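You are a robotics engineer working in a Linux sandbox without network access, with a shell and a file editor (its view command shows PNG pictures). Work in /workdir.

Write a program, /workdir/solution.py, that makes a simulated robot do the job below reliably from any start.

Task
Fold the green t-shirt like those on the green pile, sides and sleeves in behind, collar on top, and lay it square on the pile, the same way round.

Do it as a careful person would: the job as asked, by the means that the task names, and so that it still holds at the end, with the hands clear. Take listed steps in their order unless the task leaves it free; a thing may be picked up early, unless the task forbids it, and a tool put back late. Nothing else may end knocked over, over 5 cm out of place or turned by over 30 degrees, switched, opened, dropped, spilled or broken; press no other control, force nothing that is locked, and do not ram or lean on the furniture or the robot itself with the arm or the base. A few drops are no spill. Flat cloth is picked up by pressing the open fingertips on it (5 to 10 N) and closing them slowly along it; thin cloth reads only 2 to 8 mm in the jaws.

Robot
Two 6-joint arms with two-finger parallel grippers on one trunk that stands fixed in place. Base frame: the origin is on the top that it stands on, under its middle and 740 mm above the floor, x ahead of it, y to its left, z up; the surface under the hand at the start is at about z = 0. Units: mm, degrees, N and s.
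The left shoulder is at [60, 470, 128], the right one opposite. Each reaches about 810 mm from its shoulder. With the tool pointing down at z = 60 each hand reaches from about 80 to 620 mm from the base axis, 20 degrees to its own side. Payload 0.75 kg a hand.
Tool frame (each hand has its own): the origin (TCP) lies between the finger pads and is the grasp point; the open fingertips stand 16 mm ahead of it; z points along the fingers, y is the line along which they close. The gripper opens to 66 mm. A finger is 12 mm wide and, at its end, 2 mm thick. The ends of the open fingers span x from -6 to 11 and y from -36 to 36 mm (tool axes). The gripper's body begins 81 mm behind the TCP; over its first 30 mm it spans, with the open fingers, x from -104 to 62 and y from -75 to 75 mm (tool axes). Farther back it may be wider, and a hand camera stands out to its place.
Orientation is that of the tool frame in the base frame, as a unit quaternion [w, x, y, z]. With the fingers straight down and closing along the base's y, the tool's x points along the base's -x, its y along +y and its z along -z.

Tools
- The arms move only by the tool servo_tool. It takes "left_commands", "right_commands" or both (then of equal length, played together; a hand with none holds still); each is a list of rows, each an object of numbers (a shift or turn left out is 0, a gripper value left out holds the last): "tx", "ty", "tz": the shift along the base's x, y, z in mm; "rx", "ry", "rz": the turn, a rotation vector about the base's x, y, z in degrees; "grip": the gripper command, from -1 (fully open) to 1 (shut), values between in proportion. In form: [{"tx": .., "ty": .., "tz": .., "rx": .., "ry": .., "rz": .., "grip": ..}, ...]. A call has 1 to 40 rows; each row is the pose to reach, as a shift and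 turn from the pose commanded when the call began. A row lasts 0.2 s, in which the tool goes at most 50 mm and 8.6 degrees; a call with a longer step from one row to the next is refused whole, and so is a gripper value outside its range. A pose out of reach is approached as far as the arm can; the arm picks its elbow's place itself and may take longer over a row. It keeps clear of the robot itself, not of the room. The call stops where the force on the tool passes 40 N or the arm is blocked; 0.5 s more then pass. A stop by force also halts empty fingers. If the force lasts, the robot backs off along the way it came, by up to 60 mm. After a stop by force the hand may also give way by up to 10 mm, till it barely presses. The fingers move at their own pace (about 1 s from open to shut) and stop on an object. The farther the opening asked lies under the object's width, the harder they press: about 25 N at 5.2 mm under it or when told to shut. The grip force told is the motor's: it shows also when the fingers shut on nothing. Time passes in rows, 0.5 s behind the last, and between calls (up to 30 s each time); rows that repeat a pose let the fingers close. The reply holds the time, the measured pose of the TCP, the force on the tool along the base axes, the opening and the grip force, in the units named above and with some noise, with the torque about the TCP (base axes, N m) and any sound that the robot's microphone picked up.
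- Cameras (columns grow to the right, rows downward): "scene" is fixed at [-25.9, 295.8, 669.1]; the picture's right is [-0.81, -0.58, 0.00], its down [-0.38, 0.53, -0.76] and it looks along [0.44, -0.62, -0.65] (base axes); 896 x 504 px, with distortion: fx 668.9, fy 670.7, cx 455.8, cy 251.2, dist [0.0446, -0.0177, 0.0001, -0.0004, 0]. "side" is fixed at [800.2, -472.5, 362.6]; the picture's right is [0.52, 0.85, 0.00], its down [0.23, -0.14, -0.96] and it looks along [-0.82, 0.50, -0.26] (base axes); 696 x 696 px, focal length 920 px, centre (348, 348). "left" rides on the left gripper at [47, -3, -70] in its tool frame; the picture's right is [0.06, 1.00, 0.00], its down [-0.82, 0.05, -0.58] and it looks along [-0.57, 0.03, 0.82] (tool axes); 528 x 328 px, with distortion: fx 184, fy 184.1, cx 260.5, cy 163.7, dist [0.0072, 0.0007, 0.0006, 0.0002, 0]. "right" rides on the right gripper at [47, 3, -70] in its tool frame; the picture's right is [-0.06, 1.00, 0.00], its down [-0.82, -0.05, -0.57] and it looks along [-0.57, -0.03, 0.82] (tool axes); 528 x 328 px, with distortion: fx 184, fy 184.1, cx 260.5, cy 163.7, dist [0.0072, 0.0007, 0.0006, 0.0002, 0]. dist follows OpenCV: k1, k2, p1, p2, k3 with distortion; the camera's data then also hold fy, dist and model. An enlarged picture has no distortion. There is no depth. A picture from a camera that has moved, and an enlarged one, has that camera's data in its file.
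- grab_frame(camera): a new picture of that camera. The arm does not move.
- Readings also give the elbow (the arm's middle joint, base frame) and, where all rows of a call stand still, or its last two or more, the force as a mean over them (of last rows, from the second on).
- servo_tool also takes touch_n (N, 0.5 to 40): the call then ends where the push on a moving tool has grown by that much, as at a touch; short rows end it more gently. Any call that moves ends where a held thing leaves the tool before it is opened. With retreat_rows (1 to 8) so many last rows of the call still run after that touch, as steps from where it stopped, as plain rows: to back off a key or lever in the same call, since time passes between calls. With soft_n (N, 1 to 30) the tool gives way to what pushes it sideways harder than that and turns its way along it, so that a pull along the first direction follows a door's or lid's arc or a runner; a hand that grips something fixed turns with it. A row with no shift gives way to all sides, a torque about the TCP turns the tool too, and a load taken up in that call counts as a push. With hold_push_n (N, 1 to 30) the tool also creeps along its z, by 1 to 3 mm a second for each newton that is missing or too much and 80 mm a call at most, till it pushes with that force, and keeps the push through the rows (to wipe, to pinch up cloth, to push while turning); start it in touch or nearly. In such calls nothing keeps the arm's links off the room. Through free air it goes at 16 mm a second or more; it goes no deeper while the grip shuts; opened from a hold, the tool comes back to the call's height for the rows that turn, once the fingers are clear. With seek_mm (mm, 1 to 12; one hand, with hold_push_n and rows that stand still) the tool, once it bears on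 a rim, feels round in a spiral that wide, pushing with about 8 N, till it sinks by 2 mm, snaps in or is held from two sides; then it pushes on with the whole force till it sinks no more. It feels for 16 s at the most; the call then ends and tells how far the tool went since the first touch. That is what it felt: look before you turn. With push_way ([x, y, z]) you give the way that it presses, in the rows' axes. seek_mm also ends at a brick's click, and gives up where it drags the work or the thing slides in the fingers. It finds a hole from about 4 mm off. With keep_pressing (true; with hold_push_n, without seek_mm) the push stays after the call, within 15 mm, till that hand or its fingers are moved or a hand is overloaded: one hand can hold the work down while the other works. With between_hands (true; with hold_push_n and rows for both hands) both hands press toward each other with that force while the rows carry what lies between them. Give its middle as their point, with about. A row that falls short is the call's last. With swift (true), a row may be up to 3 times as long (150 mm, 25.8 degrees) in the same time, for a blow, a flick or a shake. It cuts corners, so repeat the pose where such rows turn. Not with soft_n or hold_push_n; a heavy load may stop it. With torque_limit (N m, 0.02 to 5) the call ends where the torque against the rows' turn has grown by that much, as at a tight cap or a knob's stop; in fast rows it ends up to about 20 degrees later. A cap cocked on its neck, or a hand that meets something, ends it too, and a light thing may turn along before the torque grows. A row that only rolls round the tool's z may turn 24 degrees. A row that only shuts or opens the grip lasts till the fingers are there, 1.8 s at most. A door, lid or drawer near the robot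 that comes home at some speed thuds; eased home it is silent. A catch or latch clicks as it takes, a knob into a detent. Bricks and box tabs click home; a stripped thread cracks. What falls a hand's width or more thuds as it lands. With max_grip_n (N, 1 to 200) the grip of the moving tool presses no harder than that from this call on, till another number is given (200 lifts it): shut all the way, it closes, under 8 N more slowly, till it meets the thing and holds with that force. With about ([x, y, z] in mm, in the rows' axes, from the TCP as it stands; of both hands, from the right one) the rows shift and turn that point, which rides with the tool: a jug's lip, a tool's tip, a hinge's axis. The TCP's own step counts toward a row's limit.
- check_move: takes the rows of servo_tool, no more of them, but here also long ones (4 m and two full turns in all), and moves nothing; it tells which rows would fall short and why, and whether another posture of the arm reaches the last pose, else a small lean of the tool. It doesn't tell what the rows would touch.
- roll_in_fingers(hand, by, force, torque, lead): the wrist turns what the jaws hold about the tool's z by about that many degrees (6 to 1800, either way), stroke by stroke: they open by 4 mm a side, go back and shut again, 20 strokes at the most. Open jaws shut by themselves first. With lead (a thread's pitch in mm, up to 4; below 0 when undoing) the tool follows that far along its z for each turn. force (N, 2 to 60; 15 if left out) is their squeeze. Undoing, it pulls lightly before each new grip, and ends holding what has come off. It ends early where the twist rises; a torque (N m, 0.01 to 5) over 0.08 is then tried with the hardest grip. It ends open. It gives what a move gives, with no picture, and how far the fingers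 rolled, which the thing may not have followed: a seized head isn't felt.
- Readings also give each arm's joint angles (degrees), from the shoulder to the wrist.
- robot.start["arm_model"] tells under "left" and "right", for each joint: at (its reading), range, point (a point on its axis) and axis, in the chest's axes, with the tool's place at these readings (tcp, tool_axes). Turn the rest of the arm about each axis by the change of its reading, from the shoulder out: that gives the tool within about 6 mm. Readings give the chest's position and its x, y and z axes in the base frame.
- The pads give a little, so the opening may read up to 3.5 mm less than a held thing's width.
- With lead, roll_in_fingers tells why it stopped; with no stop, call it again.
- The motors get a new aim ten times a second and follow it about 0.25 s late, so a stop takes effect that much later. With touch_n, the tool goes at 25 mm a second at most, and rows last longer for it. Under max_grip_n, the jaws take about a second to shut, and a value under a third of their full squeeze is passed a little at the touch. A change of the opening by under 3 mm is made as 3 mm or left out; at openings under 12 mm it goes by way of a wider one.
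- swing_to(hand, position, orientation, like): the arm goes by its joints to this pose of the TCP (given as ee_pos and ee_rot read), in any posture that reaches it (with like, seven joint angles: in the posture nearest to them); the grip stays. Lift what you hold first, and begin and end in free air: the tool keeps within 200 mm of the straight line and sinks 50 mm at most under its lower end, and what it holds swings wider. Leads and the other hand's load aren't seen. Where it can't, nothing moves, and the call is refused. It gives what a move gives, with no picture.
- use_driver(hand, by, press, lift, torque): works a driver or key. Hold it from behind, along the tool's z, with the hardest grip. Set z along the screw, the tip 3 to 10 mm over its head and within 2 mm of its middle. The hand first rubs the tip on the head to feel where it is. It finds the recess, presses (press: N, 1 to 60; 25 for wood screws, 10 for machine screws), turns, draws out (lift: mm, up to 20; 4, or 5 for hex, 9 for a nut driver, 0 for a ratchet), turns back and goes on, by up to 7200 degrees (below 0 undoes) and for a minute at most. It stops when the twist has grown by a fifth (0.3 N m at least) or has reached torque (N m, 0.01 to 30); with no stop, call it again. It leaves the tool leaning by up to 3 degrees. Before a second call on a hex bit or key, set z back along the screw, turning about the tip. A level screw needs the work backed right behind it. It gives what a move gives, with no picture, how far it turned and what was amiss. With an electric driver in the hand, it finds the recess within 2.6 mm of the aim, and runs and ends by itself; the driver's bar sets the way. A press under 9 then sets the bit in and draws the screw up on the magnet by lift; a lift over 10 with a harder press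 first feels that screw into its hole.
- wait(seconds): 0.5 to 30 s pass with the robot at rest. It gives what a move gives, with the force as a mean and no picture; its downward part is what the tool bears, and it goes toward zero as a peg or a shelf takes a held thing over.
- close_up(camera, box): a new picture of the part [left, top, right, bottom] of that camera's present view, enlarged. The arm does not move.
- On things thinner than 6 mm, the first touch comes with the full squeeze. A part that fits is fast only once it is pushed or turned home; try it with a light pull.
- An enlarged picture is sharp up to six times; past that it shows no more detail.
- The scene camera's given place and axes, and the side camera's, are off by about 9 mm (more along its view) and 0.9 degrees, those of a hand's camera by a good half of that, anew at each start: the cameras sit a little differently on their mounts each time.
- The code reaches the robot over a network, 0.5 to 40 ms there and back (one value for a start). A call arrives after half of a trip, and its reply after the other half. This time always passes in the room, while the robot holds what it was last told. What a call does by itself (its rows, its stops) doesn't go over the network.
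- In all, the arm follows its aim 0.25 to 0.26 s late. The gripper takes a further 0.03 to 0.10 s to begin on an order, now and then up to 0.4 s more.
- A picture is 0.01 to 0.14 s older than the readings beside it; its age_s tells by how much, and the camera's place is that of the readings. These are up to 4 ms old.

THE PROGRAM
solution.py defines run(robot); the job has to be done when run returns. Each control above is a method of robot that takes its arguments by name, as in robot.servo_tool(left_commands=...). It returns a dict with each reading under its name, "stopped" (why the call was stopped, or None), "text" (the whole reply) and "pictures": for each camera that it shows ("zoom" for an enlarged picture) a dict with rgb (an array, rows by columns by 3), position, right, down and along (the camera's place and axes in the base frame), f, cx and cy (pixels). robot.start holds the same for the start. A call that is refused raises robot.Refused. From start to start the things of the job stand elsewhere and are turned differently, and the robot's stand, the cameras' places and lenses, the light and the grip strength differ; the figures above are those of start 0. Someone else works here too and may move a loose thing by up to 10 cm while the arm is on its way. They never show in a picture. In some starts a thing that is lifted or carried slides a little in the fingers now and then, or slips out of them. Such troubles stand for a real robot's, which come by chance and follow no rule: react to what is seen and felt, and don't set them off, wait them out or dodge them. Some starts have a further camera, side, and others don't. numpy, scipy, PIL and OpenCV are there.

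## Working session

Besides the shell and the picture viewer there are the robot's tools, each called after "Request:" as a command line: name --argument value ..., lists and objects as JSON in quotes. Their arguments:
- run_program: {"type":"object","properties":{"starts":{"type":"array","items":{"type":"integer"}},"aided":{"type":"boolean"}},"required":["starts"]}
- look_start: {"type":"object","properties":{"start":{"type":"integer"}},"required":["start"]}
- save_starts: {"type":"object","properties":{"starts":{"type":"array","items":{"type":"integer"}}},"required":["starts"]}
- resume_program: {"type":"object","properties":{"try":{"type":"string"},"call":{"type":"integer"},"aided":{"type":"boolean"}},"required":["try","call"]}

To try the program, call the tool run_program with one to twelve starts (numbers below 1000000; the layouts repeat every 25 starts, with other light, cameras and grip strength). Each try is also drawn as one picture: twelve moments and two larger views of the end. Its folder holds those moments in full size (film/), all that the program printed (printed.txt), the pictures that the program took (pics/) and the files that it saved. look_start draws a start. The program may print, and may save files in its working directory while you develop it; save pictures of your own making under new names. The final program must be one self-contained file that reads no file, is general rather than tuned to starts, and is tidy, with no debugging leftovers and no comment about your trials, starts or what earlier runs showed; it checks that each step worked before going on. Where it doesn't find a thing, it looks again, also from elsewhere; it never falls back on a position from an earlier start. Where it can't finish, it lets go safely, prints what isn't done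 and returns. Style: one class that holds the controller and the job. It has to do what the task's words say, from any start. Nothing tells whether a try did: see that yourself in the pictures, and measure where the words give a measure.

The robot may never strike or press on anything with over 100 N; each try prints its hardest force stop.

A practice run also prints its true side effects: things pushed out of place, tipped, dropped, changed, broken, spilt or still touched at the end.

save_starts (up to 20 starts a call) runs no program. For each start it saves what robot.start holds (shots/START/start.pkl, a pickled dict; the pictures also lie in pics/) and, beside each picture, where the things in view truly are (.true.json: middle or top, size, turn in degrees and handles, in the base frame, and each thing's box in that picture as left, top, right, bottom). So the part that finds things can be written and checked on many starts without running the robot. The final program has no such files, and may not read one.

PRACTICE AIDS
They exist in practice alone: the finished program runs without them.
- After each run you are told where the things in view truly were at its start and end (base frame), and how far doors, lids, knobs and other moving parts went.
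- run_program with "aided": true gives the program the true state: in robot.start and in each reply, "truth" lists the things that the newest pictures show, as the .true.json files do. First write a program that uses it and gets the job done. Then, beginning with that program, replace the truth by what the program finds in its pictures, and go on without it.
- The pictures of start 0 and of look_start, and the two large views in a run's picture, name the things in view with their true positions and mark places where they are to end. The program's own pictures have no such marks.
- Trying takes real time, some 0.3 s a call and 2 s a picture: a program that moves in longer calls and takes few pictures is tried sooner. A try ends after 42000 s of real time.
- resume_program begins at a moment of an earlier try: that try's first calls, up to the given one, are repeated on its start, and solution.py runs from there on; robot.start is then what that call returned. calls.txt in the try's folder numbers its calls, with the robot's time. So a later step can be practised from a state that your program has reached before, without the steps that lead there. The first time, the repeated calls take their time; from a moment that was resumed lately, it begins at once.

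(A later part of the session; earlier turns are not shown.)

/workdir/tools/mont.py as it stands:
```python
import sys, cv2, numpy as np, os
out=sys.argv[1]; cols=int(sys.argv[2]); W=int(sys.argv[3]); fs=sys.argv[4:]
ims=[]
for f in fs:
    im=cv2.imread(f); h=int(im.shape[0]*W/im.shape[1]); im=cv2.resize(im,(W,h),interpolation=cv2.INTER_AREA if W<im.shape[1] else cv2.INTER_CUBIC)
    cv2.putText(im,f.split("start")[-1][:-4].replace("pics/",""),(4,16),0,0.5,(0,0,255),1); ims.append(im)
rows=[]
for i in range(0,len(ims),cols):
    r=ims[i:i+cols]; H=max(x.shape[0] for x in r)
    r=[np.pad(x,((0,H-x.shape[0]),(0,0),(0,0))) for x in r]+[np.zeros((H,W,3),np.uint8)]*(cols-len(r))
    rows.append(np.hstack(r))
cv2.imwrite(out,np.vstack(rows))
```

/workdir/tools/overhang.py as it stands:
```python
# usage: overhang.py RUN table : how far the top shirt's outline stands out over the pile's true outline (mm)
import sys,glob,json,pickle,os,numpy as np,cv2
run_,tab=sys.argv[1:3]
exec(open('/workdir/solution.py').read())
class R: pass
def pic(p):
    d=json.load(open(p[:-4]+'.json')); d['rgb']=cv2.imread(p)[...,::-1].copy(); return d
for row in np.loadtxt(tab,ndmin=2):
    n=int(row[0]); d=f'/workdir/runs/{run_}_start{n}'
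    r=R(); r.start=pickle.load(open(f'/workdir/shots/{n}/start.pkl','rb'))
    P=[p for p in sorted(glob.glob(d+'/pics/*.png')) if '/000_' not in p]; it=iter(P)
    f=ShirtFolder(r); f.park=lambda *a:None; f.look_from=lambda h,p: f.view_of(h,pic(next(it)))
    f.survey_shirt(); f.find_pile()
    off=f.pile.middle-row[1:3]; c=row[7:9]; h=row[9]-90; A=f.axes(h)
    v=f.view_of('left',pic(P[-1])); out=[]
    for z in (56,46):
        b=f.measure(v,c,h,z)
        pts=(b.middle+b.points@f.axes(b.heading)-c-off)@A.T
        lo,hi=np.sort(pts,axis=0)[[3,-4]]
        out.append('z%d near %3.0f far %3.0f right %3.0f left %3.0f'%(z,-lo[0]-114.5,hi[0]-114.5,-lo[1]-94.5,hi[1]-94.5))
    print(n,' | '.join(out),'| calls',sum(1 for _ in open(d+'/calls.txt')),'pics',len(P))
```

Request:
run_program --starts '[297,298,299,300,301,302,303,304,305,306,307,308]'

```text
start 297: the program ran to its end; ended at 263 s after 167 calls; force stops 0; side effects: none; picture: runs/084_start297/film.png
truly, at the start (base frame, mm): green t-shirt middle [279.0, -100.0, 2.0], its own corners (two of the hem, then the upper outer ends) [[510.0, 67.0, 2.0], [511.0, -266.0, 2.0], [164.0, -352.0, 3.0], [164.0, 153.0, 3.0]], the middle of its top edge [76.0, -100.0, 2.0], 100% lying open; folded green t-shirt middle [338.0, 300.0, 31.0], turned 92.0 degrees; folded green t-shirt middle [338.0, 308.0, 10.0], turned 90.0 degrees
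truly, at the end (base frame, mm): green t-shirt middle [353.0, 306.0, 54.0], its own corners (two of the hem, then the upper outer ends) [[263.0, 275.0, 46.0], [256.0, 346.0, 44.0], [332.0, 277.0, 47.0], [356.0, 307.0, 51.0]], the middle of its top edge [248.0, 286.0, 43.0], 27% lying open; folded green t-shirt middle [336.0, 300.0, 31.0], turned 93.0 degrees; folded green t-shirt middle [332.0, 301.0, 10.0], turned 91.0 degrees
The shirt lies folded on the pile.

start 298: the program ran to its end; ended at 247 s after 156 calls; force stops 0; side effects: none; picture: runs/084_start298/film.png
truly, at the start (base frame, mm): green t-shirt middle [279.0, -100.0, 2.0], its own corners (two of the hem, then the upper outer ends) [[510.0, 67.0, 2.0], [510.0, -266.0, 2.0], [164.0, -352.0, 3.0], [164.0, 152.0, 3.0]], the middle of its top edge [76.0, -100.0, 2.0], 100% lying open; folded green t-shirt middle [325.0, 319.0, 31.0], turned 75.0 degrees; folded green t-shirt middle [329.0, 327.0, 10.0], turned 72.0 degrees
truly, at the end (base frame, mm): green t-shirt middle [325.0, 317.0, 54.0], its own corners (two of the hem, then the upper outer ends) [[236.0, 322.0, 49.0], [247.0, 379.0, 43.0], [292.0, 282.0, 51.0], [325.0, 343.0, 51.0]], the middle of its top edge [227.0, 352.0, 43.0], 26% lying open; folded green t-shirt middle [322.0, 320.0, 31.0], turned 72.0 degrees; folded green t-shirt middle [323.0, 321.0, 10.0], turned 71.0 degrees
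The shirt lies folded on the pile.

start 299: the program ran to its end; ended at 246 s after 153 calls; force stops 0; side effects: none; picture: runs/084_start299/film.png
truly, at the start (base frame, mm): green t-shirt middle [279.0, -100.0, 2.0], its own corners (two of the hem, then the upper outer ends) [[510.0, 67.0, 2.0], [511.0, -266.0, 2.0], [164.0, -352.0, 3.0], [164.0, 153.0, 3.0]], the middle of its top edge [76.0, -100.0, 2.0], 100% lying open; folded green t-shirt middle [381.0, 242.0, 31.0], turned 80.0 degrees; folded green t-shirt middle [385.0, 255.0, 10.0], turned 78.0 degrees
truly, at the end (base frame, mm): green t-shirt middle [387.0, 246.0, 52.0], its own corners (two of the hem, then the upper outer ends) [[275.0, 221.0, 48.0], [295.0, 313.0, 47.0], [351.0, 210.0, 53.0], [385.0, 293.0, 54.0]], the middle of its top edge [278.0, 265.0, 45.0], 28% lying open; folded green t-shirt middle [381.0, 245.0, 31.0], turned 78.0 degrees; folded green t-shirt middle [382.0, 252.0, 10.0], turned 77.0 degrees
The shirt lies folded on the pile.

start 300: the program ran to its end; ended at 257 s after 164 calls; force stops 0; side effects: none; picture: runs/084_start300/film.png
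truly, at the start (base frame, mm): green t-shirt middle [279.0, -100.0, 2.0], its own corners (two of the hem, then the upper outer ends) [[510.0, 67.0, 2.0], [510.0, -266.0, 2.0], [164.0, -352.0, 3.0], [164.0, 152.0, 3.0]], the middle of its top edge [76.0, -100.0, 2.0], 100% lying open; folded green t-shirt middle [388.0, 282.0, 31.0], turned 80.0 degrees; folded green t-shirt middle [391.0, 294.0, 10.0], turned 77.0 degrees
truly, at the end (base frame, mm): green t-shirt middle [398.0, 279.0, 53.0], its own corners (two of the hem, then the upper outer ends) [[297.0, 289.0, 44.0], [311.0, 354.0, 44.0], [357.0, 243.0, 51.0], [398.0, 280.0, 55.0]], the middle of its top edge [284.0, 297.0, 43.0], 27% lying open; folded green t-shirt middle [389.0, 282.0, 31.0], turned 76.0 degrees; folded green t-shirt middle [389.0, 287.0, 10.0], turned 75.0 degrees
The shirt lies folded on the pile.

start 301: the program ran to its end; ended at 263 s after 167 calls; force stops 0; side effects: none; picture: runs/084_start301/film.png
truly, at the start (base frame, mm): green t-shirt middle [279.0, -100.0, 2.0], its own corners (two of the hem, then the upper outer ends) [[510.0, 67.0, 2.0], [510.0, -266.0, 2.0], [164.0, -352.0, 3.0], [164.0, 152.0, 3.0]], the middle of its top edge [76.0, -100.0, 2.0], 100% lying open; folded green t-shirt middle [374.0, 283.0, 31.0], turned 107.0 degrees; folded green t-shirt middle [372.0, 287.0, 10.0], turned 104.0 degrees
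truly, at the end (base frame, mm): green t-shirt middle [384.0, 287.0, 53.0], its own corners (two of the hem, then the upper outer ends) [[295.0, 202.0, 43.0], [286.0, 287.0, 53.0], [376.0, 234.0, 51.0], [347.0, 328.0, 55.0]], the middle of its top edge [280.0, 252.0, 43.0], 27% lying open; folded green t-shirt middle [376.0, 289.0, 31.0], turned 107.0 degrees; folded green t-shirt middle [375.0, 285.0, 10.0], turned 106.0 degrees
The shirt lies folded on the pile.

start 302: the program ran to its end; ended at 236 s after 153 calls; force stops 0; side effects: none; picture: runs/084_start302/film.png
truly, at the start (base frame, mm): green t-shirt middle [279.0, -100.0, 2.0], its own corners (two of the hem, then the upper outer ends) [[510.0, 67.0, 2.0], [510.0, -266.0, 2.0], [164.0, -352.0, 3.0], [164.0, 152.0, 3.0]], the middle of its top edge [76.0, -100.0, 2.0], 100% lying open; folded green t-shirt middle [247.0, 269.0, 31.0], turned 85.0 degrees; folded green t-shirt middle [249.0, 282.0, 10.0], turned 83.0 degrees
truly, at the end (base frame, mm): green t-shirt middle [255.0, 268.0, 53.0], its own corners (two of the hem, then the upper outer ends) [[153.0, 256.0, 48.0], [157.0, 325.0, 45.0], [229.0, 221.0, 53.0], [243.0, 306.0, 52.0]], the middle of its top edge [152.0, 283.0, 44.0], 27% lying open; folded green t-shirt middle [246.0, 268.0, 31.0], turned 85.0 degrees; folded green t-shirt middle [246.0, 273.0, 10.0], turned 83.0 degrees
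The shirt lies folded on the pile.

start 303: the program ran to its end; ended at 233 s after 153 calls; force stops 0; side effects: none; picture: runs/084_start303/film.png
truly, at the start (base frame, mm): green t-shirt middle [279.0, -100.0, 2.0], its own corners (two of the hem, then the upper outer ends) [[510.0, 67.0, 2.0], [511.0, -266.0, 2.0], [164.0, -352.0, 3.0], [164.0, 153.0, 3.0]], the middle of its top edge [76.0, -100.0, 2.0], 100% lying open; folded green t-shirt middle [350.0, 247.0, 31.0], turned 94.0 degrees; folded green t-shirt middle [348.0, 253.0, 10.0], turned 92.0 degrees
truly, at the end (base frame, mm): green t-shirt middle [366.0, 254.0, 53.0], its own corners (two of the hem, then the upper outer ends) [[275.0, 231.0, 47.0], [261.0, 264.0, 54.0], [322.0, 205.0, 55.0], [328.0, 305.0, 55.0]], the middle of its top edge [262.0, 247.0, 51.0], 27% lying open; folded green t-shirt middle [354.0, 248.0, 31.0], turned 92.0 degrees; folded green t-shirt middle [351.0, 249.0, 10.0], turned 91.0 degrees
The shirt lies folded on the pile.

start 304: the program ran to its end; ended at 239 s after 153 calls; force stops 0; side effects: none; picture: runs/084_start304/film.png
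truly, at the start (base frame, mm): green t-shirt middle [279.0, -100.0, 2.0], its own corners (two of the hem, then the upper outer ends) [[510.0, 67.0, 2.0], [510.0, -266.0, 2.0], [164.0, -352.0, 3.0], [164.0, 152.0, 3.0]], the middle of its top edge [76.0, -100.0, 2.0], 100% lying open; folded green t-shirt middle [359.0, 368.0, 31.0], turned 90.0 degrees; folded green t-shirt middle [360.0, 377.0, 10.0], turned 88.0 degrees
truly, at the end (base frame, mm): green t-shirt middle [369.0, 371.0, 55.0], its own corners (two of the hem, then the upper outer ends) [[282.0, 350.0, 56.0], [265.0, 404.0, 43.0], [358.0, 332.0, 51.0], [365.0, 383.0, 51.0]], the middle of its top edge [264.0, 359.0, 51.0], 26% lying open; folded green t-shirt middle [357.0, 365.0, 31.0], turned 87.0 degrees; folded green t-shirt middle [356.0, 369.0, 10.0], turned 86.0 degrees
The shirt lies folded on the pile.

start 305: the program ran to its end; ended at 242 s after 153 calls; force stops 0; side effects: none; picture: runs/084_start305/film.png
truly, at the start (base frame, mm): green t-shirt middle [279.0, -100.0, 2.0], its own corners (two of the hem, then the upper outer ends) [[510.0, 67.0, 2.0], [510.0, -266.0, 2.0], [164.0, -352.0, 3.0], [164.0, 152.0, 3.0]], the middle of its top edge [76.0, -100.0, 2.0], 100% lying open; folded green t-shirt middle [359.0, 378.0, 31.0], turned 93.0 degrees; folded green t-shirt middle [358.0, 385.0, 10.0], turned 91.0 degrees
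truly, at the end (base frame, mm): green t-shirt middle [360.0, 387.0, 53.0], its own corners (two of the hem, then the upper outer ends) [[262.0, 363.0, 52.0], [261.0, 406.0, 46.0], [324.0, 332.0, 51.0], [318.0, 441.0, 56.0]], the middle of its top edge [251.0, 379.0, 48.0], 26% lying open; folded green t-shirt middle [354.0, 381.0, 31.0], turned 90.0 degrees; folded green t-shirt middle [353.0, 384.0, 10.0], turned 89.0 degrees
The shirt lies folded on the pile.

start 306: the program ran to its end; ended at 252 s after 167 calls; force stops 0; side effects: none; picture: runs/084_start306/film.png
truly, at the start (base frame, mm): green t-shirt middle [279.0, -100.0, 2.0], its own corners (two of the hem, then the upper outer ends) [[510.0, 67.0, 2.0], [510.0, -266.0, 2.0], [164.0, -352.0, 3.0], [164.0, 152.0, 3.0]], the middle of its top edge [76.0, -100.0, 2.0], 100% lying open; folded green t-shirt middle [317.0, 309.0, 31.0], turned 115.0 degrees; folded green t-shirt middle [315.0, 319.0, 10.0], turned 113.0 degrees
truly, at the end (base frame, mm): green t-shirt middle [324.0, 314.0, 53.0], its own corners (two of the hem, then the upper outer ends) [[247.0, 252.0, 49.0], [221.0, 307.0, 47.0], [318.0, 256.0, 51.0], [280.0, 359.0, 62.0]], the middle of its top edge [223.0, 263.0, 43.0], 28% lying open; folded green t-shirt middle [315.0, 315.0, 31.0], turned 115.0 degrees; folded green t-shirt middle [315.0, 318.0, 10.0], turned 114.0 degrees
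The shirt lies folded on the pile.

start 307: the program ran to its end; ended at 247 s after 153 calls; force stops 0; side effects: none; picture: runs/084_start307/film.png
truly, at the start (base frame, mm): green t-shirt middle [279.0, -100.0, 2.0], its own corners (two of the hem, then the upper outer ends) [[510.0, 67.0, 2.0], [510.0, -266.0, 2.0], [164.0, -352.0, 3.0], [164.0, 152.0, 3.0]], the middle of its top edge [76.0, -100.0, 2.0], 100% lying open; folded green t-shirt middle [357.0, 386.0, 31.0], turned 81.0 degrees; folded green t-shirt middle [360.0, 399.0, 10.0], turned 79.0 degrees
truly, at the end (base frame, mm): green t-shirt middle [359.0, 385.0, 54.0], its own corners (two of the hem, then the upper outer ends) [[249.0, 368.0, 53.0], [271.0, 425.0, 50.0], [325.0, 338.0, 52.0], [344.0, 451.0, 62.0]], the middle of its top edge [255.0, 396.0, 46.0], 25% lying open; folded green t-shirt middle [354.0, 387.0, 31.0], turned 80.0 degrees; folded green t-shirt middle [354.0, 394.0, 10.0], turned 79.0 degrees
The shirt lies folded on the pile.

start 308: the program ran to its end; ended at 249 s after 156 calls; force stops 0; side effects: none; picture: runs/084_start308/film.png
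truly, at the start (base frame, mm): green t-shirt middle [279.0, -100.0, 2.0], its own corners (two of the hem, then the upper outer ends) [[510.0, 67.0, 2.0], [510.0, -266.0, 2.0], [164.0, -352.0, 3.0], [164.0, 152.0, 3.0]], the middle of its top edge [76.0, -100.0, 2.0], 100% lying open; folded green t-shirt middle [349.0, 352.0, 31.0], turned 113.0 degrees; folded green t-shirt middle [346.0, 361.0, 10.0], turned 111.0 degrees
truly, at the end (base frame, mm): green t-shirt middle [356.0, 363.0, 53.0], its own corners (two of the hem, then the upper outer ends) [[286.0, 320.0, 57.0], [262.0, 363.0, 45.0], [331.0, 302.0, 52.0], [344.0, 365.0, 57.0]], the middle of its top edge [258.0, 309.0, 43.0], 27% lying open; folded green t-shirt middle [349.0, 358.0, 31.0], turned 112.0 degrees; folded green t-shirt middle [347.0, 361.0, 10.0], turned 111.0 degrees
The shirt lies folded on the pile.
```

Request:
save_starts --starts '[297,298,299,300,301,302,303,304,305,306,307,308]'

```text
shots/297: start.pkl, pics/000_scene.true.json, pics/000_right.true.json, pics/000_left.true.json, pics/000_side.true.json
shots/298: start.pkl, pics/000_scene.true.json, pics/000_right.true.json, pics/000_left.true.json, pics/000_side.true.json
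shots/299: start.pkl, pics/000_scene.true.json, pics/000_right.true.json, pics/000_left.true.json, pics/000_side.true.json
shots/300: start.pkl, pics/000_scene.true.json, pics/000_right.true.json, pics/000_left.true.json, pics/000_side.true.json
shots/301: start.pkl, pics/000_scene.true.json, pics/000_right.true.json, pics/000_left.true.json, pics/000_side.true.json
shots/302: start.pkl, pics/000_scene.true.json, pics/000_right.true.json, pics/000_left.true.json, pics/000_side.true.json
shots/303: start.pkl, pics/000_scene.true.json, pics/000_right.true.json, pics/000_left.true.json, pics/000_side.true.json
shots/304: start.pkl, pics/000_scene.true.json, pics/000_right.true.json, pics/000_left.true.json, pics/000_side.true.json
shots/305: start.pkl, pics/000_scene.true.json, pics/000_right.true.json, pics/000_left.true.json, pics/000_side.true.json
shots/306: start.pkl, pics/000_scene.true.json, pics/000_right.true.json, pics/000_left.true.json, pics/000_side.true.json
shots/307: start.pkl, pics/000_scene.true.json, pics/000_right.true.json, pics/000_left.true.json, pics/000_side.true.json
shots/308: start.pkl, pics/000_scene.true.json, pics/000_right.true.json, pics/000_left.true.json, pics/000_side.true.json
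```

```bash
cd /workdir && cmp solution.py runs/084_start297/solution.py && cp solution.py src/final_084.py && cat > view/t084.txt <<'EOF'
297 338 300 353 306 248 286 336 300 93
298 325 319 325 317 227 352 322 320 72
299 381 242 387 246 278 265 381 245 78
300 388 282 398 279 284 297 389 282 76
301 374 283 384 287 280 252 376 289 107
302 247 269 255 268 152 283 246 268 85
303 350 247 366 254 262 247 354 248 92
304 359 368 369 371 264 359 357 365 87
305 359 378 360 387 251 379 354 381 90
306 317 309 324 314 223 263 315 315 115
307 357 386 359 385 255 396 354 387 80
308 349 352 356 363 258 309 349 358 112
EOF
export OMP_NUM_THREADS=1 OPENBLAS_NUM_THREADS=1
python3 tools/overhang.py 084 view/t084.txt > /tmp/o084.txt 2>&1 &
python3 tools/judge.py 084 view/t084.txt && python3 tools/mont.py view/m084.jpg 4 400 view/j/start29[7-9].jpg view/j/start30[0-8].jpg; wait; cat /tmp/o084.txt; python3 tools/widths.py 084; python3 tools/prepost.py 084
```

```text
297 stack 225x190 (pile 225x178) turn  2.5 | true mid  17   5 neck  -89  -9 | pile moved 2
298 stack 214x187 (pile 222x175) turn  0.5 | true mid   4  -2 neck -100   1 | pile moved 3
299 stack 224x191 (pile 224x177) turn  0.0 | true mid   6   2 neck -105  -2 | pile moved 3
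300 stack 230x174 (pile 220x175) turn -2.0 | true mid   9  -1 neck -106 -11 | pile moved 1
301 stack 223x187 (pile 224x180) turn  1.5 | true mid   7  -4 neck -103  -7 | pile moved 6
302 stack 217x187 (pile 226x178) turn -3.5 | true mid   9   1 neck  -95   7 | pile moved 1
303 stack 224x185 (pile 223x178) turn  0.0 | true mid  12   6 neck  -92   2 | pile moved 4
304 stack 218x188 (pile 224x178) turn  4.0 | true mid  12   7 neck  -93 -11 | pile moved 4
305 stack 226x182 (pile 222x178) turn  3.5 | true mid   6   6 neck -103  -2 | pile moved 6
306 stack 226x181 (pile 224x180) turn  0.0 | true mid   8  -5 neck -105  -8 | pile moved 6
307 stack 217x180 (pile 224x173) turn  2.5 | true mid   5  -1 neck  -99  -8 | pile moved 3
308 stack 228x175 (pile 220x176) turn  1.5 | true mid   8   2 neck -103 -11 | pile moved 6
297 z56 near  -7 far   2 right  -1 left   8 | z46 near  -7 far   8 right   1 left  12 | calls 167 pics 33
298 z56 near  -3 far -16 right  -1 left  -0 | z46 near  -3 far -12 right   1 left   4 | calls 156 pics 31
299 z56 near   3 far -12 right   4 left   5 | z46 near   3 far  -6 right   6 left   9 | calls 153 pics 30
300 z56 near   1 far  -8 right  -5 left   4 | z46 near   1 far  -2 right  -3 left   6 | calls 164 pics 31
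301 z56 near  -1 far -12 right   9 left  -4 | z46 near  -1 far  -6 right  11 left   0 | calls 167 pics 32
302 z56 near  -4 far  -9 right  -2 left   7 | z46 near  -2 far  -3 right   2 left  11 | calls 153 pics 30
303 z56 near  -7 far  -2 right  -2 left   5 | z46 near  -7 far   4 right  -0 left   9 | calls 153 pics 30
304 z56 near  -7 far  -4 right  -0 left   9 | z46 near  -5 far   2 right   2 left  13 | calls 153 pics 30
305 z56 near   1 far  -8 right  -3 left   2 | z46 near   1 far  -2 right  -1 left   6 | calls 153 pics 30
306 z56 near   2 far  -9 right   1 left  -4 | z46 near   2 far  -3 right   5 left  -2 | calls 167 pics 32
307 z56 near  -3 far -14 right   1 left  -6 | z46 near  -1 far  -8 right   3 left  -2 | calls 153 pics 30
308 z56 near   2 far  -7 right  -3 left  -4 | z46 near   2 far  -1 right  -1 left   0 | calls 156 pics 31
297 x 281 y-103 h  0.4 line 91.0 | right   -2   -0   -2   -0 | left   -0   -4   -6   -0 | packet 227x180 bbox 185
298 x 286 y-102 h -1.0 line 89.5 | right   -5   -5   -5   -3 | left    7   -1   -5    1 | packet 226x184 bbox 188
299 x 275 y-104 h -0.2 line 90.5 | right   -2   -4   -2    0 | left    4   -0    2    8 | packet 223x192 bbox 196
300 x 281 y-102 h  0.6 line 89.5 | right   -3   -3   -3   -3 | left   -9  -13  -13   -5 | packet 227x174 bbox 180
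301 x 286 y-100 h  0.1 line 92.0 | right    1   -1   -3   -5 | left   -5   -7   -9   -3 | packet 218x179 bbox 180
302 x 287 y -93 h  0.3 line 91.0 | right   -3   -5   -5   -7 | left    1   -5   -7   -1 | packet 224x183 bbox 190
303 x 286 y -98 h  0.1 line 90.9 | right   -6   -6  -10  -12 | left    2   -4   -6   -0 | packet 228x179 bbox 188
304 x 281 y-101 h  0.7 line 91.0 | right    1   -1   -3   -1 | left   -1   -7   -9   -5 | packet 224x181 bbox 183
305 x 288 y-103 h -0.0 line 90.9 | right    4   -2   -8  -12 | left   -4   -8   -8   -4 | packet 228x174 bbox 182
306 x 288 y-101 h  0.3 line 91.8 | right   -1   -5   -7   -9 | left   -1   -5   -7   -1 | packet 228x180 bbox 187
307 x 281 y -99 h  0.7 line 88.5 | right    0   -4   -6   -4 | left   -2   -4   -6   -2 | packet 222x177 bbox 182
308 x 284 y-102 h  0.1 line 90.0 | right    6    0   -6  -11 | left  -12  -15  -10   -5 | packet 228x172 bbox 179
mean [-0.9 -3.  -5.  -5.7 -1.7 -6.2 -7.  -1.5] sd [3.4 2.1 2.5 4.5 5.  4.3 3.4 3.5]
297 pk 180 | laid R  -0  -0 -10 L   4  10   4 | pre R  -0  -0 -10 L   4  10   4 | post R  -0  -1 -10 L   3  10   4 | collar [-6] neck -9
298 pk 184 | laid R   2   4   2 L   0   0  -4 | pre R   2   4   2 L   0   0  -4 | post R   0   0  -2 L   0   2  -2 | collar [-3] neck 1
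299 pk 192 | laid R   2  -2  -4 L   8   4  -0 | pre R   2  -2  -4 L   8   4  -0 | post R   2   0  -2 L   8   6   2 | collar [0] neck -2
300 pk 174 | laid R  -2-124  -4 L   1  -8 -14 | pre R  -8-170  -4 L   4  -6 -12 | post R  -4-133  -6 L   2  -6 -11 | collar [-16 -10] neck -11
301 pk 179 | laid R  16  12   6 L  -8 -10 -10 | pre R  10   2   0 L  -2  -2  -6 | post R   9   4  -2 L  -2  -2  -4 | collar [-19  -4] neck -7
302 pk 183 | laid R  -8   0   3 L  11   4  -8 | pre R  -8   0   3 L  11   4  -8 | post R  -6   0  -2 L  10   3  -7 | collar [6] neck 7
303 pk 179 | laid R  -2  -4 -15 L   6   6   2 | pre R  -2  -4 -15 L   6   6   2 | post R  -2  -4 -14 L   5   6   3 | collar [4] neck 2
304 pk 181 | laid R   0  -4 -15 L   3  10   6 | pre R   0  -4 -15 L   3  10   6 | post R  -0  -4 -14 L  -1   9  10 | collar [-10] neck -11
305 pk 174 | laid R  -2  -8 -14 L   2   4  -2 | pre R  -2  -8 -14 L   2   4  -2 | post R  -2  -8 -14 L   2   4   0 | collar [1] neck -2
306 pk 180 | laid R   4 -66   0 L  -6  -8 -10 | pre R   4 -30   0 L  -4  -7 -10 | post R   2 -83  -2 L  -4  -6  -8 | collar [-12 -12] neck -8
307 pk 177 | laid R   0  -4  -8 L  -4  -4  -6 | pre R   0  -4  -8 L  -4  -4  -6 | post R   2  -2 -10 L  -6  -4  -4 | collar [-7] neck -8
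308 pk 172 | laid R  -6-114 -12 L   2  -4  -6 | pre R  -6-114 -12 L   2  -4  -6 | post R  -2 -89 -10 L  -2  -4  -8 | collar [-10] neck -11
bare mean R  -4  -6  -9 L  -4  -6  -9 sd R   1   1   1 L   1   1   1
laid mean R   0 -26  -6 L   2   0  -4 sd R   6  46   7 L   5   7   6
pre mean R  -1 -28  -6 L   3   1  -3 sd R   5  53   6 L   4   6   5
post mean R  -0 -27  -7 L   1   2  -2 sd R   4  45   5 L   5   5   6
```

View /workdir/view/m084.jpg

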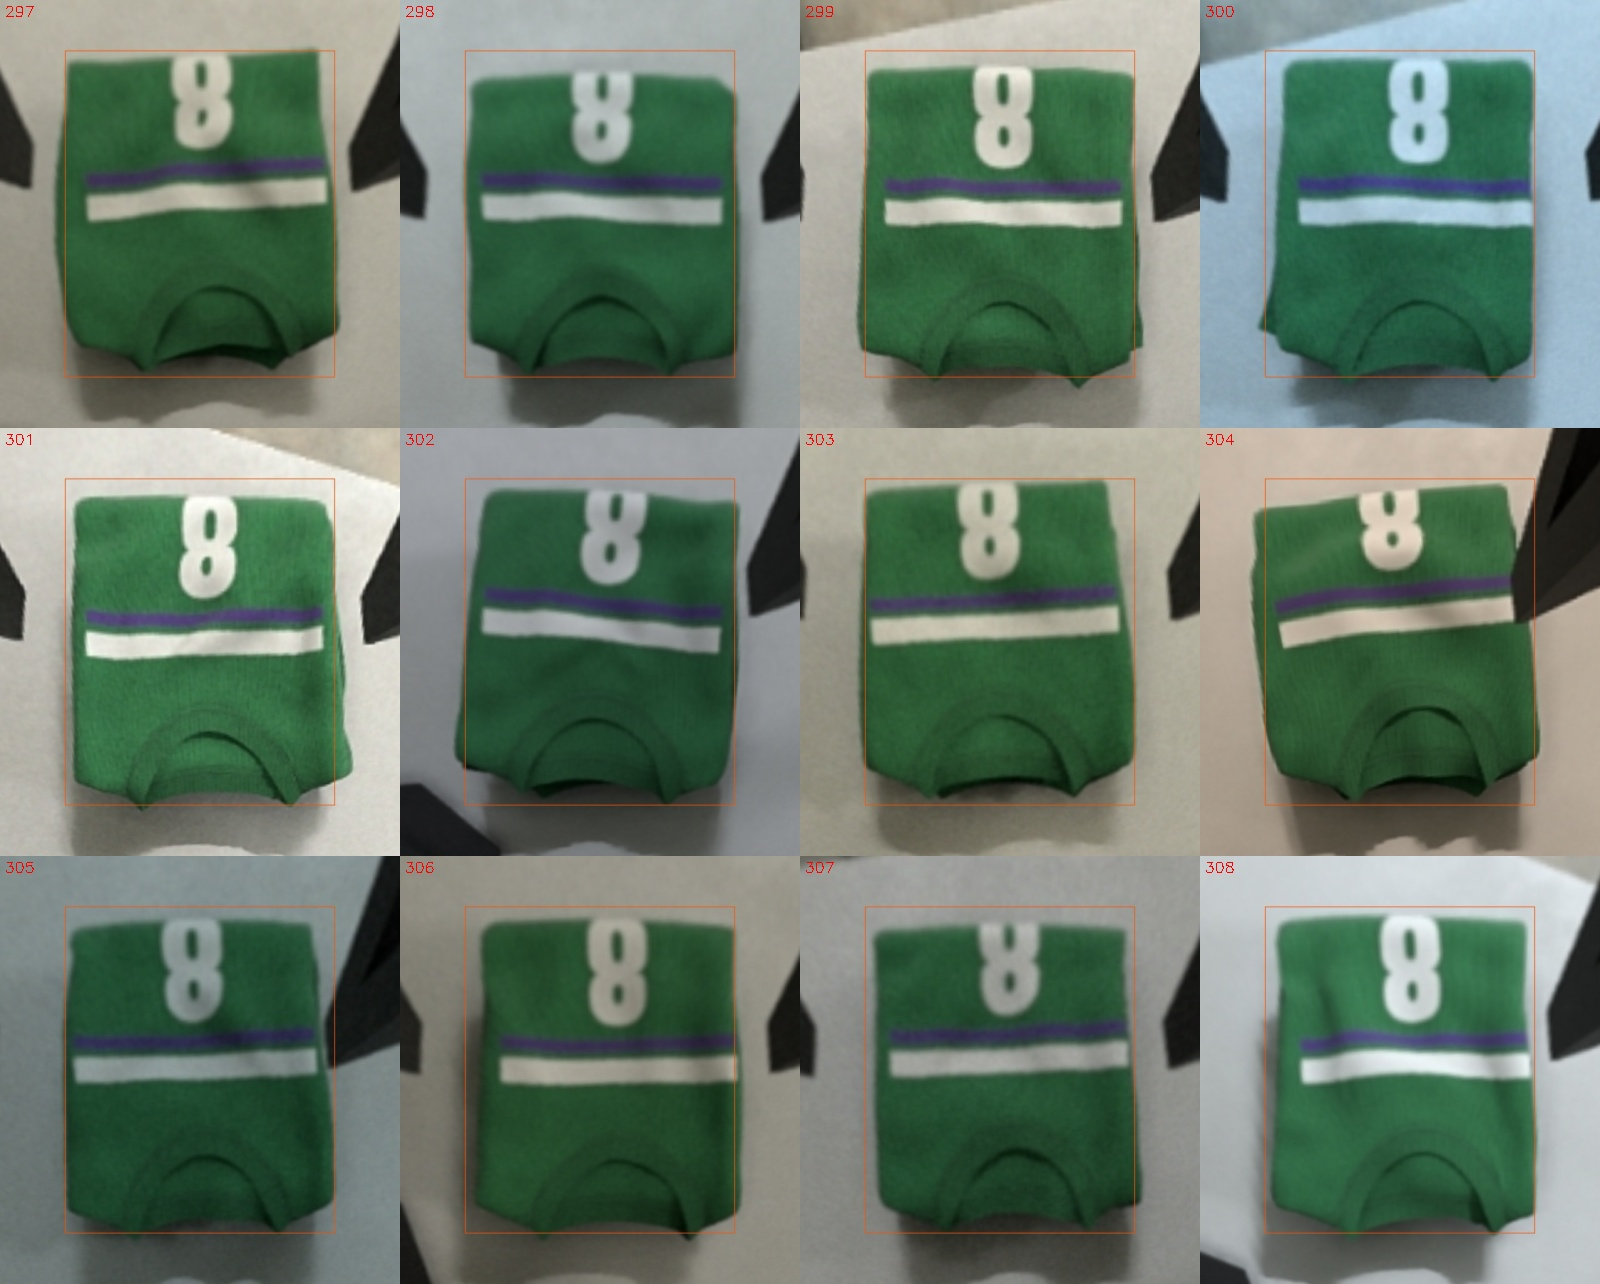

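```bash
cd /workdir && ls runs/084_start297/pics | grep png | tr '\n' ' '; echo; OMP_NUM_THREADS=1 python3 tools/replay.py 084 297; sed -n 40,110p runs/084_start297/calls.txt | awk '{printf "%s:%s:%s ",$1,$2,$4}'
```

```text
000_left.png 000_right.png 000_scene.png 000_side.png 005_right.png 008_right.png 012_right.png 016_right.png 020_right.png 025_left.png 029_left.png 032_left.png 036_left.png 041_left.png 044_left.png 048_left.png 051_left.png 063_left.png 068_right.png 079_right.png 082_right.png 086_right.png 087_left.png 090_right.png 091_left.png 106_right.png 116_right.png 120_left.png 132_left.png 135_right.png 138_right.png 139_left.png 151_right.png 154_right.png 155_left.png 183_left.png 196_left.png 
297 top 39.0 pile [337.60557006 297.30779346] 3.0
   082_right.png 7 [ 291. -104.] 0.0 456 177
   106_right.png 12 [ 177. -105.] 4.5 239 179
   116_right.png 12 [ 267. -133.] -2.5 232 180
   /120_left.png 32 [338. 297.] 3.5 221 177
   /132_left.png 56 [342. 143.] 9.0 206 164
   135_right.png 12 [ 267. -133.] -2.5 231 180
   151_right.png 12 [ 270. -134.] -5.0 227 180
   /183_left.png 56 [348. 150.] 12.5 223 190
   /196_left.png 56 [337. 303.] 6.5 225 190
40:60.4:servo_tool 41:61.4:wait 42:61.4:grab_frame 43:63.6:servo_tool 44:64.8:servo_tool 45:72.1:servo_tool 46:73.2:servo_tool 47:75.8:servo_tool 48:76.7:servo_tool 49:78.6:servo_tool 50:79.6:wait 51:79.7:grab_frame 52:82.7:servo_tool 53:85.2:servo_tool 54:86.2:wait 55:86.2:grab_frame 56:88.8:servo_tool 57:89.9:servo_tool 58:97.2:servo_tool 59:98.5:servo_tool 60:100.7:servo_tool 61:101.6:servo_tool 62:103.1:servo_tool 63:104.1:wait 64:104.2:grab_frame 65:105.1:servo_tool 66:106.1:wait 67:106.1:grab_frame 68:109.4:servo_tool 69:110.4:wait 70:110.5:grab_frame 71:110.5:grab_frame 72:113.1:servo_tool 73:114.1:wait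 74:114.1:grab_frame 75:114.2:grab_frame 76:117.1:servo_tool 77:118.6:servo_tool 78:119.8:servo_tool 79:122.9:servo_tool 80:123.8:servo_tool 81:127.2:servo_tool 82:129.3:servo_tool 83:130.2:servo_tool 84:133.6:servo_tool 85:135.7:servo_tool 86:136.7:wait 87:136.7:grab_frame 88:138.5:servo_tool 89:139.4:servo_tool 90:140.9:servo_tool 91:146.3:servo_tool 92:147.4:servo_tool 93:152.7:servo_tool 94:153.8:wait 95:153.8:grab_frame 96:155.7:servo_tool 97:157.1:servo_tool 98:158.1:wait 99:158.1:grab_frame 100:161.5:servo_tool 101:162.6:servo_tool 102:163.5:servo_tool 103:164.7:servo_tool 104:166.0:servo_tool 105:167.1:servo_tool 106:168.4:servo_tool 107:171.5:servo_tool 108:172.5:wait 109:172.5:grab_frame 110:174.5:servo_tool 
```

```bash
cd /workdir && sed -n 110,140p runs/084_start297/calls.txt | awk '{printf "%s:%s:%s ",$1,$2,$4}'; echo; sed -n 110,128p runs/084_start299/calls.txt | awk '{printf "%s:%s:%s ",$1,$2,$4}'; echo; python3 tools/mont.py view/m5.jpg 5 330 view/r/*.jpg
```

```text
110:174.5:servo_tool 111:175.5:wait 112:175.5:grab_frame 113:177.7:servo_tool 114:178.7:wait 115:178.7:grab_frame 116:178.8:grab_frame 117:180.0:servo_tool 118:180.9:servo_tool 119:185.9:servo_tool 120:187.2:servo_tool 121:189.8:servo_tool 122:190.7:servo_tool 123:193.7:servo_tool 124:195.2:servo_tool 125:196.2:wait 126:196.3:grab_frame 127:199.6:servo_tool 128:200.7:wait 129:200.7:grab_frame 130:200.7:grab_frame 131:201.9:servo_tool 132:202.8:servo_tool 133:206.5:servo_tool 134:207.7:servo_tool 135:212.9:servo_tool 136:216.5:servo_tool 137:219.9:servo_tool 138:222.4:servo_tool 139:223.3:servo_tool 140:224.7:servo_tool 
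110:174.4:servo_tool 111:175.4:wait 112:175.5:grab_frame 113:177.6:servo_tool 114:178.7:wait 115:178.7:grab_frame 116:178.7:grab_frame 117:179.9:servo_tool 118:180.8:servo_tool 119:184.5:servo_tool 120:185.7:servo_tool 121:191.0:servo_tool 122:194.5:servo_tool 123:202.4:servo_tool 124:204.9:servo_tool 125:206.2:servo_tool 126:207.5:servo_tool 127:208.2:servo_tool 128:209.8:servo_tool 
```

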